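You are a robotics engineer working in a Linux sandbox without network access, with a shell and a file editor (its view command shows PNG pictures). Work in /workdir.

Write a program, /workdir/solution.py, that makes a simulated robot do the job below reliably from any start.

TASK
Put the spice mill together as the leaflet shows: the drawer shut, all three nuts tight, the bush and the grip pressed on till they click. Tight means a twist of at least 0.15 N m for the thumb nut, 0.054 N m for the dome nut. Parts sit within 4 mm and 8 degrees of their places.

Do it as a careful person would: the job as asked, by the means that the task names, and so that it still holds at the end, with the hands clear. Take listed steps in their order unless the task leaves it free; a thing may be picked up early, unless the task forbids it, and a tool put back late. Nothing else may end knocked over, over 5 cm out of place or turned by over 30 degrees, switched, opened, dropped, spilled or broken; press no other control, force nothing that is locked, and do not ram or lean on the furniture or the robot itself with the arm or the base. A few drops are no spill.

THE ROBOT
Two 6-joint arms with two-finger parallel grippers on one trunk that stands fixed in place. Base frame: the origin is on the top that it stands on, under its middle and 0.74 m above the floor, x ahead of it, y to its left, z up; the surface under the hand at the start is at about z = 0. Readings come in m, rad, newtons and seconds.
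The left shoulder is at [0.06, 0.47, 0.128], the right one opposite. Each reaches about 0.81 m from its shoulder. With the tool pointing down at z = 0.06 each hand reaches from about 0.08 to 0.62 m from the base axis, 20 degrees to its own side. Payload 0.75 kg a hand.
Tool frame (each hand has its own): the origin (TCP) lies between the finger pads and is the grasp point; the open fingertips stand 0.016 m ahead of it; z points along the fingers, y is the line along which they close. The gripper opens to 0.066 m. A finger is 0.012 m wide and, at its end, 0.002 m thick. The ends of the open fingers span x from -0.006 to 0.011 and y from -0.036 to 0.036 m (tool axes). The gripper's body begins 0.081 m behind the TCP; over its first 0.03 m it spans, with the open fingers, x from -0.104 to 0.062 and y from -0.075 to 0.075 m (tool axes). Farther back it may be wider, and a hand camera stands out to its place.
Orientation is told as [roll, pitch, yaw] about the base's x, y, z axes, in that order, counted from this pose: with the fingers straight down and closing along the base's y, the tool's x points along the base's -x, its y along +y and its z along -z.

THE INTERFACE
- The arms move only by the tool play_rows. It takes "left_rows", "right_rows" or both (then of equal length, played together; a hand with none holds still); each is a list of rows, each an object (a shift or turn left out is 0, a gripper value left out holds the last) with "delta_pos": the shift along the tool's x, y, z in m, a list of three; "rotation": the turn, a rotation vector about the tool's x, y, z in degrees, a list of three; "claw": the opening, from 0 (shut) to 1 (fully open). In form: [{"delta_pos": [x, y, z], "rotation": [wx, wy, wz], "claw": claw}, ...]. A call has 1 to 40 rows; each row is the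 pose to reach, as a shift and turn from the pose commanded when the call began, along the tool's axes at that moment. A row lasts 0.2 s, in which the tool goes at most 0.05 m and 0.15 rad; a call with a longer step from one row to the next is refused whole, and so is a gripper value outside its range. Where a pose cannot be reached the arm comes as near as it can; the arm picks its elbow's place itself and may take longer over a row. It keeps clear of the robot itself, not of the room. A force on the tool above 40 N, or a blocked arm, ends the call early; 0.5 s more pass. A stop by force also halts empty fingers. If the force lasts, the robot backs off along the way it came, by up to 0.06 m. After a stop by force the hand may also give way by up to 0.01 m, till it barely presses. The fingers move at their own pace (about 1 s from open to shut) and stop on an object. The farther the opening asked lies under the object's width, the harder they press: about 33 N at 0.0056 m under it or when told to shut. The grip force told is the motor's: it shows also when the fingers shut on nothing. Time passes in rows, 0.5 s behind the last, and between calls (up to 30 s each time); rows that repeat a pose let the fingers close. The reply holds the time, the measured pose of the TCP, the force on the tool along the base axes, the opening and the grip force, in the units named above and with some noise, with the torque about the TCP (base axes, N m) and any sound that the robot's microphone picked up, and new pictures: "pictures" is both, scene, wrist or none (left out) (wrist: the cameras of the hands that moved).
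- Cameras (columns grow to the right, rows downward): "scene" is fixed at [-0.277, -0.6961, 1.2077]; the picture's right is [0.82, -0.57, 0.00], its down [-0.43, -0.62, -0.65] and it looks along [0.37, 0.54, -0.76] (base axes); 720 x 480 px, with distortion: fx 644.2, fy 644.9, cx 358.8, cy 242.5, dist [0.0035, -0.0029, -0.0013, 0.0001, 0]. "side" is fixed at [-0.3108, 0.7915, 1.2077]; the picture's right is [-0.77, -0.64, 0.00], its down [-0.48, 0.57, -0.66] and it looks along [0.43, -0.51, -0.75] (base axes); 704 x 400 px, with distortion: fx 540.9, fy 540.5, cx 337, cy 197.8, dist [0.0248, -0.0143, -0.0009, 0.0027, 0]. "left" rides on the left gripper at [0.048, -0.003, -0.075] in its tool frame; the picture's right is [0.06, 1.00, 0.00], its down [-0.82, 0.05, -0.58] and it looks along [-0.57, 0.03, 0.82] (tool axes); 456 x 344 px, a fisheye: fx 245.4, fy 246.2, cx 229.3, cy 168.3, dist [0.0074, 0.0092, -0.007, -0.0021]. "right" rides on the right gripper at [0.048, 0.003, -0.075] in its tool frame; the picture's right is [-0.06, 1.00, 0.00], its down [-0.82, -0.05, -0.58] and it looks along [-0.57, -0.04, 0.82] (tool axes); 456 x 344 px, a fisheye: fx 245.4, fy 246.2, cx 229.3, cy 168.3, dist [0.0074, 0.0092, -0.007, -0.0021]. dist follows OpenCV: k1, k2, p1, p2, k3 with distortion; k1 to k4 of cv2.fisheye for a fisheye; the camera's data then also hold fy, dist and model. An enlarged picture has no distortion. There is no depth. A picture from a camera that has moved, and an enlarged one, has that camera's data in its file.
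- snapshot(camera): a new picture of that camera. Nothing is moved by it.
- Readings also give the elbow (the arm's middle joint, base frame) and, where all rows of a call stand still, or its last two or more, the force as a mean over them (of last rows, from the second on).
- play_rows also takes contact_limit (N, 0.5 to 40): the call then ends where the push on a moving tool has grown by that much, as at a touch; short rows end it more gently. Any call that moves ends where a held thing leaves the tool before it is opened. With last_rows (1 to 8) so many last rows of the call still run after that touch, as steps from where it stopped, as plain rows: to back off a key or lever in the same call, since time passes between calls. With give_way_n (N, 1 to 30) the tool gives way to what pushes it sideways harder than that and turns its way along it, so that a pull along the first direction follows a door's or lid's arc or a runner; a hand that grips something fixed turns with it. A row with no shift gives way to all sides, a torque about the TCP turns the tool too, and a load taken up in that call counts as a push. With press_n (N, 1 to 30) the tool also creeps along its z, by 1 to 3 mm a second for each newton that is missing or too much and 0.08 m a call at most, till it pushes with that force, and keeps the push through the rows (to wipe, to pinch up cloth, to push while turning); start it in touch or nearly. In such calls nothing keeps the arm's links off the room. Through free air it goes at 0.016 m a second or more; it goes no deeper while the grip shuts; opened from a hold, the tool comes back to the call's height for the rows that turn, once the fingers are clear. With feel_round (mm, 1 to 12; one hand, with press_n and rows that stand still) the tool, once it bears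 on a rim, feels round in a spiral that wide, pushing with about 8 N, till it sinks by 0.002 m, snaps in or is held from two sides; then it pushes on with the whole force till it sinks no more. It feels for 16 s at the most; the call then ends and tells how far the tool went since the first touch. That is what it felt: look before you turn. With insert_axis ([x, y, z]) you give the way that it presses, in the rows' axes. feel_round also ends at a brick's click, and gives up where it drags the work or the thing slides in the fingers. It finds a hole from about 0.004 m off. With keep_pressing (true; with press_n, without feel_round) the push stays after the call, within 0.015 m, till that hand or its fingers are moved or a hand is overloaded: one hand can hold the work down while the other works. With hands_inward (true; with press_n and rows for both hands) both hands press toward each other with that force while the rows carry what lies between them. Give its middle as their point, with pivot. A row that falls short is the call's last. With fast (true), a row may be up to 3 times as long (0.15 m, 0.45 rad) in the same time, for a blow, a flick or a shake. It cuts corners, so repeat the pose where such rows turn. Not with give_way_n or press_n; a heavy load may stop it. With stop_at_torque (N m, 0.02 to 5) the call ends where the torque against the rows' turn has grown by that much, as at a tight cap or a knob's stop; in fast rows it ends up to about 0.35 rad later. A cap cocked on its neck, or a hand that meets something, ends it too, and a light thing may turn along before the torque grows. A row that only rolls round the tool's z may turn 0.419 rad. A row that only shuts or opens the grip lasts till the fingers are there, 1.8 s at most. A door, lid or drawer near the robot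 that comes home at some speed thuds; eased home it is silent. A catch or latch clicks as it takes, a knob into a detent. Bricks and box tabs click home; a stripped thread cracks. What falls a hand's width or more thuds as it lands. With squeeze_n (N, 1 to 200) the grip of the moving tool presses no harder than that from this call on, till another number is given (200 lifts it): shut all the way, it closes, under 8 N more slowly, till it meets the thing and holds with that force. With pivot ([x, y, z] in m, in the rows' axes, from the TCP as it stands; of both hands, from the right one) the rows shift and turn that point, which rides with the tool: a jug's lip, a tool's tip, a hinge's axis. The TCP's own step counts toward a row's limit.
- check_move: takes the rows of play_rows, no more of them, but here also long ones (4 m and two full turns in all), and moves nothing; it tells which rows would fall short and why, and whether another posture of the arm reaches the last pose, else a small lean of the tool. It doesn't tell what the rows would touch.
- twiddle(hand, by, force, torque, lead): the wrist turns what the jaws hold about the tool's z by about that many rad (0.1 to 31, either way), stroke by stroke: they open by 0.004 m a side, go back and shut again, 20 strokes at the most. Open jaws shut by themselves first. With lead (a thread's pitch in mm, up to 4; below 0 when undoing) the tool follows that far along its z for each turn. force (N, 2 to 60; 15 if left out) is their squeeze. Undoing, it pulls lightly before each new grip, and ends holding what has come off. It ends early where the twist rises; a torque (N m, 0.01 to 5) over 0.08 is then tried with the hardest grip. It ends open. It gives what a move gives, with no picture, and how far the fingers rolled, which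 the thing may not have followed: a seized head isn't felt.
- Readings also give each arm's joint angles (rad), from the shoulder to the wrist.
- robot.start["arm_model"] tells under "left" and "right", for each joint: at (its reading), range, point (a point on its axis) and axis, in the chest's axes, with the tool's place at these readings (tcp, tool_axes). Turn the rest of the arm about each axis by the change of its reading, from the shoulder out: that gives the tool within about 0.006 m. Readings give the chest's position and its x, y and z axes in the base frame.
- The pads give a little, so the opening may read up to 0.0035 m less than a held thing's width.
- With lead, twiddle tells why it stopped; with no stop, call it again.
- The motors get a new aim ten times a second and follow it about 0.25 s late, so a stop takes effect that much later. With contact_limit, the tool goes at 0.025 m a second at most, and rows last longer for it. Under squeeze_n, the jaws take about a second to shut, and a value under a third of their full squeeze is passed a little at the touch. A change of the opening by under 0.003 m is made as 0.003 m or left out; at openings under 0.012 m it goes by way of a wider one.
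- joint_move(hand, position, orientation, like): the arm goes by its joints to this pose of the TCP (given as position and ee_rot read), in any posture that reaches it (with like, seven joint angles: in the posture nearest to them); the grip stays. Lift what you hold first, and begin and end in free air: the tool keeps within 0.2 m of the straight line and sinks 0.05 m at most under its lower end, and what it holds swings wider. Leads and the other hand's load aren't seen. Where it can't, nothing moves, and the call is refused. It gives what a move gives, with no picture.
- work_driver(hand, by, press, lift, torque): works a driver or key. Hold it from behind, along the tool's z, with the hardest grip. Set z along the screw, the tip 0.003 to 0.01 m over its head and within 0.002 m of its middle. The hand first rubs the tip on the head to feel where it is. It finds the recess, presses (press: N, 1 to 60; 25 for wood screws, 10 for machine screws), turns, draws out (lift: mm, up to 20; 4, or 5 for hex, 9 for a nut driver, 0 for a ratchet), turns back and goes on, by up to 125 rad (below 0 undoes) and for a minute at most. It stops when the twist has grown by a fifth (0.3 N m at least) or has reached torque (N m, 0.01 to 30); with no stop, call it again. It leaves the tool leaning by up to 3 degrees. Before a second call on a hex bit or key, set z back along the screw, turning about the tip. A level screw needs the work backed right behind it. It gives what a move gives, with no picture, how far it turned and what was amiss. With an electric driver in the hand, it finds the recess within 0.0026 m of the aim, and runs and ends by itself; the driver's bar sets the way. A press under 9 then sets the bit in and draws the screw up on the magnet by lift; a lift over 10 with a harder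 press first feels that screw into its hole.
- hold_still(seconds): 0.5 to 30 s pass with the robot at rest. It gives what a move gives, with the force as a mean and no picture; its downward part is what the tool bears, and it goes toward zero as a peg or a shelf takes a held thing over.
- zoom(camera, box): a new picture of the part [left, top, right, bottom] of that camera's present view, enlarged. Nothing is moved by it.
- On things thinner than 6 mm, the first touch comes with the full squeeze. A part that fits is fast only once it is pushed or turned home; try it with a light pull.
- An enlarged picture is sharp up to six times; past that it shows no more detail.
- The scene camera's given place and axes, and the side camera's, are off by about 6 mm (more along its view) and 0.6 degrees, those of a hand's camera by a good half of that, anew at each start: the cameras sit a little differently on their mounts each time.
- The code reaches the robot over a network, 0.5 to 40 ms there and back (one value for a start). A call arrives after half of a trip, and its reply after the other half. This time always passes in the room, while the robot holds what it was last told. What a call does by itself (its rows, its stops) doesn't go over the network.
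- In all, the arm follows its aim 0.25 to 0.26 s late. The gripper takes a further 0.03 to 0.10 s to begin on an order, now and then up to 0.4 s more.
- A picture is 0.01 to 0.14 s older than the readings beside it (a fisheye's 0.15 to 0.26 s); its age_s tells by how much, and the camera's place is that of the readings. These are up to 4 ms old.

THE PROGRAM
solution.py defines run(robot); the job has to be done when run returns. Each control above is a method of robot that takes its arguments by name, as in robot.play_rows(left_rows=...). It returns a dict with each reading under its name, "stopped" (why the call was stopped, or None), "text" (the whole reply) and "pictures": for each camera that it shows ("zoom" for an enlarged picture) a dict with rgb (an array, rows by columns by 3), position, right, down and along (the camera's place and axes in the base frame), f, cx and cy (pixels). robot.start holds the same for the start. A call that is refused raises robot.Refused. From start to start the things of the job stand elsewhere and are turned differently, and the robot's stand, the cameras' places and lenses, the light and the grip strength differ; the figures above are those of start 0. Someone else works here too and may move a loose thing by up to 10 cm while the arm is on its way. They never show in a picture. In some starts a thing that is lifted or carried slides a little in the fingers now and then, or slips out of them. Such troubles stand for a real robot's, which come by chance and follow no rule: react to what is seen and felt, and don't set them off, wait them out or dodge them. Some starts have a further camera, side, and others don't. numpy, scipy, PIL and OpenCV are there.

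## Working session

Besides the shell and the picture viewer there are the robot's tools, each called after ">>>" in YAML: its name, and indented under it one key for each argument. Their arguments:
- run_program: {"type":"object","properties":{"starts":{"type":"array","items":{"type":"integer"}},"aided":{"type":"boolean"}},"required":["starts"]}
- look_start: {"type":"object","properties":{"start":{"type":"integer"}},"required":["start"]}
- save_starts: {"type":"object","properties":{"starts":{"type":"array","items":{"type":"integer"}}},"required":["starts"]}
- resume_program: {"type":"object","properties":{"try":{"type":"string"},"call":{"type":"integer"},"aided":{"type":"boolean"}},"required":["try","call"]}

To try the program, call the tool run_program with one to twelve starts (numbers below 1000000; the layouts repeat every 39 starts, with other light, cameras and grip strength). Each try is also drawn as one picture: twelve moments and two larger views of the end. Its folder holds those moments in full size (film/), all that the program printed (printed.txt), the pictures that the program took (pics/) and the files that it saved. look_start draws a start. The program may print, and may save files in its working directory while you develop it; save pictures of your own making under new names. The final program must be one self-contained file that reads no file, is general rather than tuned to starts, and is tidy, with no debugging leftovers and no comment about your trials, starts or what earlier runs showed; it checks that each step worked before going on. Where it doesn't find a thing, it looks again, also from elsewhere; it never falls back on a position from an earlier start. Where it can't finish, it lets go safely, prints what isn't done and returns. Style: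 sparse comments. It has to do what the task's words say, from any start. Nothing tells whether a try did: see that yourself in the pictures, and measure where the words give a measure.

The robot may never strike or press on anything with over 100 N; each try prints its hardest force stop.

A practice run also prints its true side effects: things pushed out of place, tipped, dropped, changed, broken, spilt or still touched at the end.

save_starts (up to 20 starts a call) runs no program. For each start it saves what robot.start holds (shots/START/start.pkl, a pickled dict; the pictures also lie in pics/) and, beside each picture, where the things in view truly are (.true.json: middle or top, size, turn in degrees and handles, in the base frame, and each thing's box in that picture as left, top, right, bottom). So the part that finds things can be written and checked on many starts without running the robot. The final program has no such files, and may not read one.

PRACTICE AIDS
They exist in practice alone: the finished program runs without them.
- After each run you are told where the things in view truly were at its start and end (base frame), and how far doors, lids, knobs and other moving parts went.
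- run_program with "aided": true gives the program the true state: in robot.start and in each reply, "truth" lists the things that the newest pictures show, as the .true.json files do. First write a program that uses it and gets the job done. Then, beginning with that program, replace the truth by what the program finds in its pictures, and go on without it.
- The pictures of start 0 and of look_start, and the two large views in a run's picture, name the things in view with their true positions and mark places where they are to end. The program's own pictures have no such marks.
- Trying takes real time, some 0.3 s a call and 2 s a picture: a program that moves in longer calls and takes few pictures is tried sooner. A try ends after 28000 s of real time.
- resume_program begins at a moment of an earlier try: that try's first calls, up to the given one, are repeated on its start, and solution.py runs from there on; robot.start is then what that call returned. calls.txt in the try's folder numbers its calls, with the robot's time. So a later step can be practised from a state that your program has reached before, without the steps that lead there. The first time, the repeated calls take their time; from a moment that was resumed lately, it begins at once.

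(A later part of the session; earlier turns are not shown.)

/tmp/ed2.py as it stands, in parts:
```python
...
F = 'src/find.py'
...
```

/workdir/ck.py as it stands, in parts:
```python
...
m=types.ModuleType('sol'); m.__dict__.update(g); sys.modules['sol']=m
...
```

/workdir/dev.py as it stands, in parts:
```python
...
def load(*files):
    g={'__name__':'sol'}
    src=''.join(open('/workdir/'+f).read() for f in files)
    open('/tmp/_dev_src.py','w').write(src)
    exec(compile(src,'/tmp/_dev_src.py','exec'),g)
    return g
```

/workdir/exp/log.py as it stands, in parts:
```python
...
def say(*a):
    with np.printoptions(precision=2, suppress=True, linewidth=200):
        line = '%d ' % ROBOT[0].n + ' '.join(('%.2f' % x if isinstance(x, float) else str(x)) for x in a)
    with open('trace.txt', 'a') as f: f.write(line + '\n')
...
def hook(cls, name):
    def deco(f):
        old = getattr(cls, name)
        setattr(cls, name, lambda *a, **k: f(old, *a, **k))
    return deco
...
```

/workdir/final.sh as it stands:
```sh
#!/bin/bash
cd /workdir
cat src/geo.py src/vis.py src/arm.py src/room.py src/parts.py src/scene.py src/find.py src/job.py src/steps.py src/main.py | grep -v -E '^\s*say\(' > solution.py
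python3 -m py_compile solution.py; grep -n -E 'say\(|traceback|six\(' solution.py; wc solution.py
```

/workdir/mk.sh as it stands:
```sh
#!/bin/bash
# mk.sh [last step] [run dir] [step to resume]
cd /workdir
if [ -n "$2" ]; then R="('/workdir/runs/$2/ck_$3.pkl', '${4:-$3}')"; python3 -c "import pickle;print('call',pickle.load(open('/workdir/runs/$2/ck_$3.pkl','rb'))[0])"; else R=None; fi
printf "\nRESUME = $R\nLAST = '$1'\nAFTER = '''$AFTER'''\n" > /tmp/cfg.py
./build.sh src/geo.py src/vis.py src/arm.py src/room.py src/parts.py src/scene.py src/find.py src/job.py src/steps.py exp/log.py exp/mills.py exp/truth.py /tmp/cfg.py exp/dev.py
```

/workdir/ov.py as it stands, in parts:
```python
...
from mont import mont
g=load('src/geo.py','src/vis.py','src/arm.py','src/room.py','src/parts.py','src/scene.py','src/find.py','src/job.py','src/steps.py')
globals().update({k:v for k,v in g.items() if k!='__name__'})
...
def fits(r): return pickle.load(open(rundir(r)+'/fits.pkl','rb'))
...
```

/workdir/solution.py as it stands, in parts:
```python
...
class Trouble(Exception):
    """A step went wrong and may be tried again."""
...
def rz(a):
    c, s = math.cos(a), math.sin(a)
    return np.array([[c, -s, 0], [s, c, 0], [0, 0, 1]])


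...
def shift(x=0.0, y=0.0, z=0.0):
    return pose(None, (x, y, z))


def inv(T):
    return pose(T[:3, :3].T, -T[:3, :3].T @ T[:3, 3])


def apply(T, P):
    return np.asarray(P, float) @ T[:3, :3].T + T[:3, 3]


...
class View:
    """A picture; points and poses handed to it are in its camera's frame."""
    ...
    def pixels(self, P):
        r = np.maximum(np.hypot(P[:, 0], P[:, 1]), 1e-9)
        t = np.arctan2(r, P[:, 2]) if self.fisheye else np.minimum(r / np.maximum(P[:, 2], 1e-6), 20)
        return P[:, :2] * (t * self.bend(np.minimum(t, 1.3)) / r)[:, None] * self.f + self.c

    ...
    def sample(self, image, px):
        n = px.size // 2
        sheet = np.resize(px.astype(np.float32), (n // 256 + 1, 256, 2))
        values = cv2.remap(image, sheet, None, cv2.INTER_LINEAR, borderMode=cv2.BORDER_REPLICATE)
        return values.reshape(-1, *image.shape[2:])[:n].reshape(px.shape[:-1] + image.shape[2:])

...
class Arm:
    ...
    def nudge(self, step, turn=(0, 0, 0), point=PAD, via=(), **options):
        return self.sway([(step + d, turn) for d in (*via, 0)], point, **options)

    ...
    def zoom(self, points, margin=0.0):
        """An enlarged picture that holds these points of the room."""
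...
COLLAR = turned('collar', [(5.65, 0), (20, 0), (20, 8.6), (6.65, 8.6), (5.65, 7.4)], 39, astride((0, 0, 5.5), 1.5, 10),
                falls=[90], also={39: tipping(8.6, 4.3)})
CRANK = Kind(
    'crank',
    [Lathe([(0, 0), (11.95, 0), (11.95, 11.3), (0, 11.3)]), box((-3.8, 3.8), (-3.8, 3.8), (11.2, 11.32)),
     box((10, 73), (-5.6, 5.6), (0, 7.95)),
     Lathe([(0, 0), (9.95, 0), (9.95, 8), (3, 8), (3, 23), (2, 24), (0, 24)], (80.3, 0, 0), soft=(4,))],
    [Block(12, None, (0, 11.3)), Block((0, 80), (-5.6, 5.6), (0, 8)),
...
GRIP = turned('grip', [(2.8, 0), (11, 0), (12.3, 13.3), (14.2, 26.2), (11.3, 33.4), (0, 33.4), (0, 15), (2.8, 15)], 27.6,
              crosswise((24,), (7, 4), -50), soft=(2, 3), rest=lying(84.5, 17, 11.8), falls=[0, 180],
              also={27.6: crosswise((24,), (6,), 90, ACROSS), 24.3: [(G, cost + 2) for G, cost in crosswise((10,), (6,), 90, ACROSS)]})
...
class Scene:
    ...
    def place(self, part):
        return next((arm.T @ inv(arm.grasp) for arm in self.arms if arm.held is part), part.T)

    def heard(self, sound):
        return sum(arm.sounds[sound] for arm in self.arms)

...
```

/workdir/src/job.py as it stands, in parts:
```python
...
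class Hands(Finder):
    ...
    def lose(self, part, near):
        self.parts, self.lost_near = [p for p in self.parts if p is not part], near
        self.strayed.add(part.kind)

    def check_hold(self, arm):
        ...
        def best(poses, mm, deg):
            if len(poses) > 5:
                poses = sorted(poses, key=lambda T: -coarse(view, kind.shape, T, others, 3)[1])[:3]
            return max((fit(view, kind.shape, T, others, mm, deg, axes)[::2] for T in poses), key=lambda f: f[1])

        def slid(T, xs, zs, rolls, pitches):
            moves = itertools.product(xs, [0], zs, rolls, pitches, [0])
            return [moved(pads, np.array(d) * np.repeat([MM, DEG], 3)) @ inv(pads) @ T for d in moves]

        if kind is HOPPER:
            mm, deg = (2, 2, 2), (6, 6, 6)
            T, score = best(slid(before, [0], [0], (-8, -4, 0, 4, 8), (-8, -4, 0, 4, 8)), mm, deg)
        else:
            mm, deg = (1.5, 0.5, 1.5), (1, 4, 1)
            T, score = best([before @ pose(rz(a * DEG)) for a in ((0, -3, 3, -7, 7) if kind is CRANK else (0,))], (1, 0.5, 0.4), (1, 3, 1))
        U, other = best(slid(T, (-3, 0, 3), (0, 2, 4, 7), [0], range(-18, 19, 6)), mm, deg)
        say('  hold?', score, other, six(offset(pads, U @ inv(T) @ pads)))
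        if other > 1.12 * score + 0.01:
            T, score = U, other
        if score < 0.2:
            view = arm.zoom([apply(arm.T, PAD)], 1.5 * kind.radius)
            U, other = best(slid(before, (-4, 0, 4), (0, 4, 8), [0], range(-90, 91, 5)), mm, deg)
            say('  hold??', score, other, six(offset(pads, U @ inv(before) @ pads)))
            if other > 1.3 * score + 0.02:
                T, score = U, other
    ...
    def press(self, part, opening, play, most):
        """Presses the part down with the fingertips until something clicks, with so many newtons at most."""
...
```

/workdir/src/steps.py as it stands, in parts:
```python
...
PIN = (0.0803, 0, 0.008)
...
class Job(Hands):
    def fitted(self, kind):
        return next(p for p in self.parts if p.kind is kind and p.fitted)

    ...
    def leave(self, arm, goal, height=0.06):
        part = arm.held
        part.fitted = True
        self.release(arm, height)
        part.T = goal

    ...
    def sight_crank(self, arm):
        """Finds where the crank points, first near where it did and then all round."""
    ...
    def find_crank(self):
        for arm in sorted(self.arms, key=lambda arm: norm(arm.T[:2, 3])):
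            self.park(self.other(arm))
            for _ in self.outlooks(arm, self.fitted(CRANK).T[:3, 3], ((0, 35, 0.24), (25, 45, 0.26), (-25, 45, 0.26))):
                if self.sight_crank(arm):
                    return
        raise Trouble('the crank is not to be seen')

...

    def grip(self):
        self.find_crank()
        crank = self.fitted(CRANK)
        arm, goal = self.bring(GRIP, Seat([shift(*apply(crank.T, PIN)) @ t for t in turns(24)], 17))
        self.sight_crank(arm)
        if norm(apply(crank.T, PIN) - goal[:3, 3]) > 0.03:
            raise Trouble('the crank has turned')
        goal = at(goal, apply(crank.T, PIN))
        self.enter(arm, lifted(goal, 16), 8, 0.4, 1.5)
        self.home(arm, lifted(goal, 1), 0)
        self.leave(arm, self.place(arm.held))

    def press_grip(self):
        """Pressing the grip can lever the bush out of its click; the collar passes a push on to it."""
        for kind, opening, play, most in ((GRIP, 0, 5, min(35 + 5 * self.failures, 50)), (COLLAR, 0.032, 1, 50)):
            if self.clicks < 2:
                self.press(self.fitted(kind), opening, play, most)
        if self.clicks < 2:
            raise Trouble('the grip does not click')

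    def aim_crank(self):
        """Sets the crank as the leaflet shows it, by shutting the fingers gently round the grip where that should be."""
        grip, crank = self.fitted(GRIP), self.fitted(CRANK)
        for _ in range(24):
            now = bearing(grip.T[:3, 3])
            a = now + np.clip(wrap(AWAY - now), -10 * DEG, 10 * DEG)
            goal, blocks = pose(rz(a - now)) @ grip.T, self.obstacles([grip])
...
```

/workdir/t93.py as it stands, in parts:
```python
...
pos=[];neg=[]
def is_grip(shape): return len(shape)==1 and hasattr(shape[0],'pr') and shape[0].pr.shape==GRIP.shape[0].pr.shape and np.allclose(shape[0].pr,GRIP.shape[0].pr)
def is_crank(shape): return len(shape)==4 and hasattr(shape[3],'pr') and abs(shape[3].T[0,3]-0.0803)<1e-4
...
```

```bash
cd /workdir && cp -r src old/src_final_b && python3 - <<'EOF'
import re
p='src/job.py'; s=open(p).read()
a="""        U, other = best(slid(T, (-3, 0, 3), (0, 2, 4, 7), [0], range(-18, 19, 6)), mm, deg)
"""
b="""        tipped, shifted = slid(T, (-3, 0, 3), (0, 2, 4, 7), [0], range(-18, 19, 6)), slid(before, range(-6, 7, 3), range(-8, 9, 2), [0], [0])
        U, other = max(best(tipped, mm, deg), best(shifted, mm, deg), key=lambda f: f[1])
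"""
assert a in s; open(p,'w').write(s.replace(a,b))
p='src/steps.py'; s=open(p).read()
def rep(a,b):
    global s
    assert s.count(a)==1,a; s=s.replace(a,b)
rep("return next(p for p in self.parts if p.kind is kind and p.fitted)","return next((p for p in self.parts if p.kind is kind and p.fitted), None)")
rep("""                if self.sight_crank(arm):
                    return
""","""                if self.sight_crank(arm):
                    return arm
""")
rep("""    def grip(self):
        self.find_crank()
""","""    def set_grip(self):
        self.find_crank()
""")
rep("""        self.leave(arm, self.place(arm.held))

""","""        self.leave(arm, self.place(arm.held))

    def grip(self):
        \"\"\"Sets the grip on its pin, where it has to hide the crank's green end.\"\"\"
        if not self.fitted(GRIP):
            self.set_grip()
        arm = self.find_crank()
        end = [apply(self.fitted(CRANK).T, PIN + 0.006 * rz(a)[:, 0]) for a in range(25)]
        view = arm.zoom(end)
        red, green, _ = view.sample(view.log, view.pixels(apply(inv(arm.camera), end))).T
        say('  green', np.mean(green > red))
        if np.mean(green > red) > 0.4:
            self.lose(self.fitted(GRIP), end[0])
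            raise Trouble('the grip has not stayed on its pin')

""")
rep("""        for kind, opening, play, most in ((GRIP, 0, 5, min(35 + 5 * self.failures, 50)), (COLLAR, 0.032, 1, 50)):
            if self.clicks < 2:
                self.press(self.fitted(kind), opening, play, most)
""","""        if self.clicks < 2:
            self.press(self.fitted(GRIP), 0, 5, min(35 + 5 * self.failures, 50))
        if self.clicks < 2 and self.heard('pop'):
            self.press(self.fitted(COLLAR), 0.032, 1, 50)
""")
open(p,'w').write(s)
EOF
cat > t94.py <<'EOF'
exec(open('t93.py').read().split("for d in sorted")[0])
def green(v,T):
    end=[apply(T,0.006*rz(a)[:,0]) for a in range(25)]
    r,g,_=v.sample(v.log,v.pixels(np.array(end))).T
    return np.mean(g>r)
for d in sorted(glob.glob('runs/*/trace.txt'),reverse=True):
    d=os.path.dirname(d); tr=open(d+'/trace.txt').read()
    if not os.path.exists(d+'/fits.pkl') or ' pin ' not in tr: continue
    try: F=pickle.load(open(d+'/fits.pkl','rb'))
    except Exception: continue
    tops=[int(m.group(1)) for m in re.finditer(r'^(\d+)\s+top ',tr,re.M)]
    pins=[int(m.group(1)) for m in re.finditer(r'^(\d+)\s+pin ',tr,re.M)]
    for (n,_),(pic,shape,T,others,score,prior,T0) in F.items():
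        if n in tops and is_grip(shape): v=View(pic); pos.append(max(green(v,T@shift(*0.003*rz(a)[:,0])) for a in range(6)))
        if n==pins[0] and is_crank(shape) and score>0.2: v=View(pic); neg.append(min(green(v,T@shift(*PIN+0.003*rz(a)[:,0])) for a in range(6)))
print('grip on, aim 3 mm off',len(pos),np.percentile(pos,[50,90,99,100])); print('bare, aim 3 mm off',len(neg),np.percentile(neg,[0,5,50]))
EOF
python3 t94.py; grep -c . runs/049_start249/calls.txt; python3 -c "
import pickle;print([ (i,pickle.load(open('runs/049_start249/ck_%s.pkl'%i,'rb'))[0]) for i in (1,2,3,4,5,'end')])"; grep -n RESUME runs/049_start249/solution.py | head -2
```

```text
grip on, aim 3 mm off 209 [0. 0. 0. 0.]
bare, aim 3 mm off 51 [0.76 0.76 0.8 ]
1299
[(1, 98), (2, 98), (3, 145), (4, 224), (5, 269), ('end', 309)]
2519:RESUME = None
2622:        job, begin = (restore(RESUME[0]), int(RESUME[1])) if RESUME else (Job(robot), 0)
```

```bash
cd /workdir && sed '/^def fault/,$d' /tmp/after249.py > /tmp/after_grip.py && cat >> /tmp/after_grip.py <<'EOF'
def fault(old, self, arm, goal, *a, count=[0], **k):
    if arm.held.kind is GRIP:
        count[0] += 1
        if count[0] == 1:
            say("FAULT"); arm.nudge(np.array([0, 0, 0.022]), speed=0.3); arm.nudge(np.array([0, -0.03, 0]), speed=0.3)
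    return old(self, arm, goal, *a, **k)
hook(Job, "leave")(fault)
EOF
AFTER="$(cat /tmp/after_grip.py)" ./mk.sh x && python3 -m py_compile solution.py && grep -n "RESUME =" solution.py
```

```text
2534:RESUME = None
```

>>> resume_program:
  try: "046_start249"
  call: 990

```text
start 249: the program ran to its end; ended at 1947 s after 377 calls; force stops 0; side effects: none; picture: runs/051_start249/film.png
truly, at the start (base frame, m): mill drawer middle [0.107, 0.14, 0.021], turned 108.0 degrees; grinding spindle middle [0.303, 0.357, 0.01], turned -129.0 degrees; grinding ring middle [0.083, 0.246, 0.01], turned 120.0 degrees; brass hopper middle [0.492, 0.33, 0.018], turned 92.0 degrees; mill bridge middle [0.425, 0.46, 0.006], turned 109.0 degrees; spacer middle [0.446, -0.159, 0.006], turned 38.0 degrees; notched collar middle [0.311, -0.335, 0.005], turned 41.0 degrees; mill crank middle [0.368, -0.169, 0.012], turned 118.0 degrees; thumb nut middle [0.463, 0.034, 0.007], turned 158.0 degrees; thumb nut middle [0.32, -0.414, 0.007], turned 116.0 degrees; nylon bush middle [0.152, -0.235, 0.009], turned 155.0 degrees; dome nut middle [0.3, -0.203, 0.01], turned -41.0 degrees; crank grip middle [0.162, -0.15, 0.013], turned -34.0 degrees; spindle block middle [0.445, 0.2, 0.011], turned -90.0 degrees; leaflet middle [0.666, -0.093, 0.133], turned -77.0 degrees
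truly, at the end (base frame, m): mill drawer middle [0.313, -0.001, 0.033], turned -90.0 degrees; grinding spindle middle [0.335, 0.001, 0.125], turned -180.0 degrees; grinding ring middle [0.336, 0.0, 0.097], turned -149.0 degrees; brass hopper middle [0.337, -0.001, 0.112], turned -67.0 degrees; mill bridge middle [0.335, 0.001, 0.137], turned 90.0 degrees; spacer middle [0.335, 0.001, 0.157], turned 49.0 degrees; notched collar middle [0.335, 0.001, 0.167], turned -44.0 degrees; mill crank middle [0.336, -0.038, 0.182], turned -90.0 degrees; thumb nut middle [0.335, 0.062, 0.147], turned -87.0 degrees; thumb nut middle [0.335, -0.062, 0.147], turned -85.0 degrees; nylon bush middle [0.335, 0.001, 0.143], turned 53.0 degrees; dome nut middle [0.336, 0.001, 0.193], turned -133.0 degrees; crank grip middle [0.336, -0.079, 0.194], turned 68.0 degrees; spindle block middle [0.445, 0.2, 0.011], turned -90.0 degrees
```

```bash
cd /workdir && ./final.sh && sed -n '/== 4 grip/,$p' runs/051_start249/trace.txt | cut -c1-150; cat runs/051_start249/printed.txt
```

```text
  2424  15901 120113 solution.py
197 == 4 grip t 1717.60
201   pin 0.35 [ 1.51 -0.6   0.94 -0.41  2.29  6.82] -83.19
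201   plan grip 1.8s left final 0.81 [-161.14 -159.18] [ 10.83 -79.05] lean [34, 50]
206   sight grip 0.31 0.31 [ 3.83 -1.42  3.3 ] 84.20
206   plan grip 2.0s left final 0.80 [-157.33 -160.61] [ 10.83 -79.05] lean [34, 50]
209   sight grip 0.36 0.36 [-0.27 -0.27  0.17] 84.20
211   settle True 0 [ 0.63  0.55 -1.77] -> [ 0.63  0.55 -1.77  0.13 -0.1  -0.18]
225   settle True 13 [ 0.84 -1.22 -4.33] -> [ 0.81  0.08  0.74 -0.37 -0.05 -0.33]
230   hold? 0.26 0.39 [ 0.17 -0.01 -0.68 -0.07 -0.95 -0.09]
230   hold open 26.50 [ 1.34  0.24  0.46  0.03 -0.28 -0.  ]
232   pin 0.31 [-1.77 -1.85 -1.28 -0.09 -0.18  0.55] -82.64
232   enter [  9.55 -77.35 191.95]
236   settle True 2 [2.13 0.25 1.55] -> [ 0.3  -0.21  0.83 -0.07 -0.27  0.39]
241   feed 5 left -2.46 [  0.85  -0.18 -10.46   0.51   0.43  -0.1 ] F [ 1.2 -5.8  0.7]
243   feed 2 left 0.36 [ 0.69  0.65  0.36  0.39  0.78 -0.58] F [ 1.  -6.9  3. ]
243 FAULT
247     heard: thud
250        mine [ 11.43 -99.98 218.16]
254   pin 0.42 [ 2.75  2.24  0.26 -0.96 -0.47 -2.03] -84.66
256   green 0.80
256 TROUBLE the grip has not stayed on its pin
265   pin 0.39 [-0.01  0.01  0.22  0.85  0.05 -0.02] -84.68
271   blob [   8.51 -165.32] grip [   4.28 -163.52   11.93]
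271   look right []
271   plan grip 1.7s right relay 1.64 [   5.49 -180.06] [ -19.88 -207.49] lean [12, 11]
274   sight grip 0.32 0.32 [ 0.36 -1.69 -1.23] 85.70
276   settle True 0 [-0.02  1.44  0.68] -> [-0.02  1.44  0.68  0.07 -0.04 -0.02]
280   settle True 3 [ 0.16  0.81 -2.95] -> [ 0.48  0.1  -0.36  0.2  -0.05  0.1 ]
285   settle True 0 [1.11 1.11 1.21] -> [ 1.11  1.11  1.21  0.11 -0.25 -0.17]
286   feed 1 left 0.27 [-0.84 -1.1   1.18 -0.13  0.22  0.05] F [-1.3 -0.9  5.9]
291        mine [ -37.75 -208.55   11.11]
291   plan grip 1.8s right final 1.08 [ -21.13 -208.59] [  9.31 -80.07] lean [35, 50]
295   sight grip 0.40 0.40 [-0.75 -1.12  0.65] 85.22
297   settle True 0 [0.33 1.38 0.94] -> [ 0.33  1.38  0.94  0.13 -0.36  0.05]
303   settle True 5 [ 0.44  0.07 -3.92] -> [-0.23  0.29 -0.27  0.24 -0.48 -0.52]
308   hold? 0.28 0.32 [-0.23 -0.01 -0.05 -0.15 -1.45 -0.19]
308   hold open 25.90 [ 1.76  0.04 -1.16  0.19 -0.74 -0.  ]
310   pin 0.37 [ 0.27 -2.49 -0.16 -0.54  0.45  0.67] -84.02
310   enter [  7.86 -80.51 192.16]
320   settle True 8 [ 0.89 -0.25  1.82] -> [-0.43 -0.02  0.9   0.4  -0.37 -0.22]
323   feed 3 left -1.86 [ 0.24  0.41 -9.86 -0.13 -0.17  0.23] F [0.2 1.  1.5]
324   feed 1 left -0.36 [ 0.25  0.23 -0.36 -0.06 -0.18  0.3 ] F [-0.7  0.5  1.9]
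329        mine [  7.81 -80.82 193.5 ]
333   pin 0.44 [-1.34  2.17  0.32  1.14 -0.08 -0.33] -84.35
335   green 0.00
335 == 5 press_grip t 1898.80
339   top [ 0.88 -0.42  0.95]
342   settle True 1 [-0.17 -0.19  1.43] -> [ 0.34  0.22  0.93  0.25 -0.09 -0.15]
344   press 10 [0.8 0.  7.1] [-0.88 -1.34 -3.46]
345     heard: snap
345   press 15 [ 0.6 -0.8  8.5] [-1.07 -2.7  -5.27]
345   press 20 [ 0.6 -0.8  8.5] [-1.07 -2.7  -5.27]
349 == 6 aim_crank t 1912.00
353   top [-1.78  1.    0.58]
353   aim -85.12
360   settle True 6 [ 0.44  1.72 -0.32] -> [-0.08 -0.03  1.13  0.1   0.3  -0.3 ]
366   top [2.3  2.07 1.07]
366   aim -88.35
370   settle True 3 [0.19 0.86 0.52] -> [ 0.13 -0.35 -0.75  0.11 -0.01 -0.11]
376   top [0.56 1.85 0.34]
376   aim -89.60
376 == 7 withdraw t 1943.50
377 == end DONE t 1946.70
```

View /workdir/runs/051_start249/film.png

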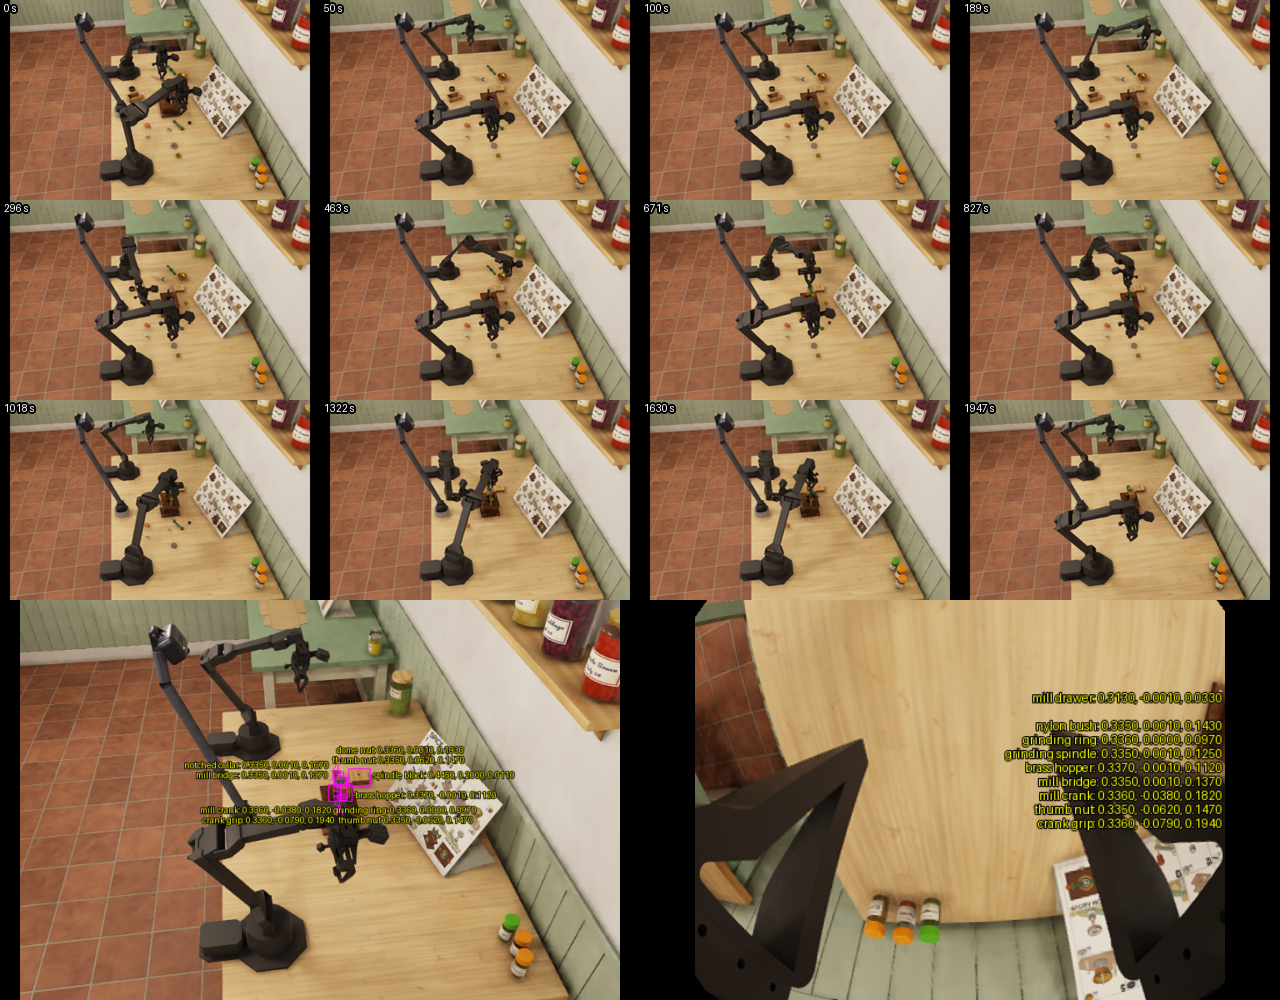

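```bash
cd /workdir && diff old/solution_final_b.py solution.py; cp solution.py old/solution_final_c.py; md5sum solution.py; awk '{ if (length($0)>m) m=length($0) } END {print m}' solution.py; ls runs | grep -E 'start(39[0-9]|4[0-9][0-9])$'
```

```text
1778c1778,1779
<         U, other = best(slid(T, (-3, 0, 3), (0, 2, 4, 7), [0], range(-18, 19, 6)), mm, deg)
---
>         tipped, shifted = slid(T, (-3, 0, 3), (0, 2, 4, 7), [0], range(-18, 19, 6)), slid(before, range(-6, 7, 3), range(-8, 9, 2), [0], [0])
>         U, other = max(best(tipped, mm, deg), best(shifted, mm, deg), key=lambda f: f[1])
1988c1989
<         return next(p for p in self.parts if p.kind is kind and p.fitted)
---
>         return next((p for p in self.parts if p.kind is kind and p.fitted), None)
2307c2308
<                     return
---
>                     return arm
2329c2330
<     def grip(self):
---
>     def set_grip(self):
2340a2342,2353
>     def grip(self):
>         """Sets the grip on its pin, where it has to hide the crank's green end."""
>         if not self.fitted(GRIP):
>             self.set_grip()
>         arm = self.find_crank()
>         end = [apply(self.fitted(CRANK).T, PIN + 0.006 * rz(a)[:, 0]) for a in range(25)]
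>         view = arm.zoom(end)
>         red, green, _ = view.sample(view.log, view.pixels(apply(inv(arm.camera), end))).T
>         if np.mean(green > red) > 0.4:
>             self.lose(self.fitted(GRIP), end[0])
>             raise Trouble('the grip has not stayed on its pin')
> 
2343,2345c2356,2359
<         for kind, opening, play, most in ((GRIP, 0, 5, min(35 + 5 * self.failures, 50)), (COLLAR, 0.032, 1, 50)):
<             if self.clicks < 2:
<                 self.press(self.fitted(kind), opening, play, most)
---
>         if self.clicks < 2:
>             self.press(self.fitted(GRIP), 0, 5, min(35 + 5 * self.failures, 50))
>         if self.clicks < 2 and self.heard('pop'):
>             self.press(self.fitted(COLLAR), 0.032, 1, 50)
2f27b9743678dc4e6542d76d12b1c8c0  solution.py
141
```

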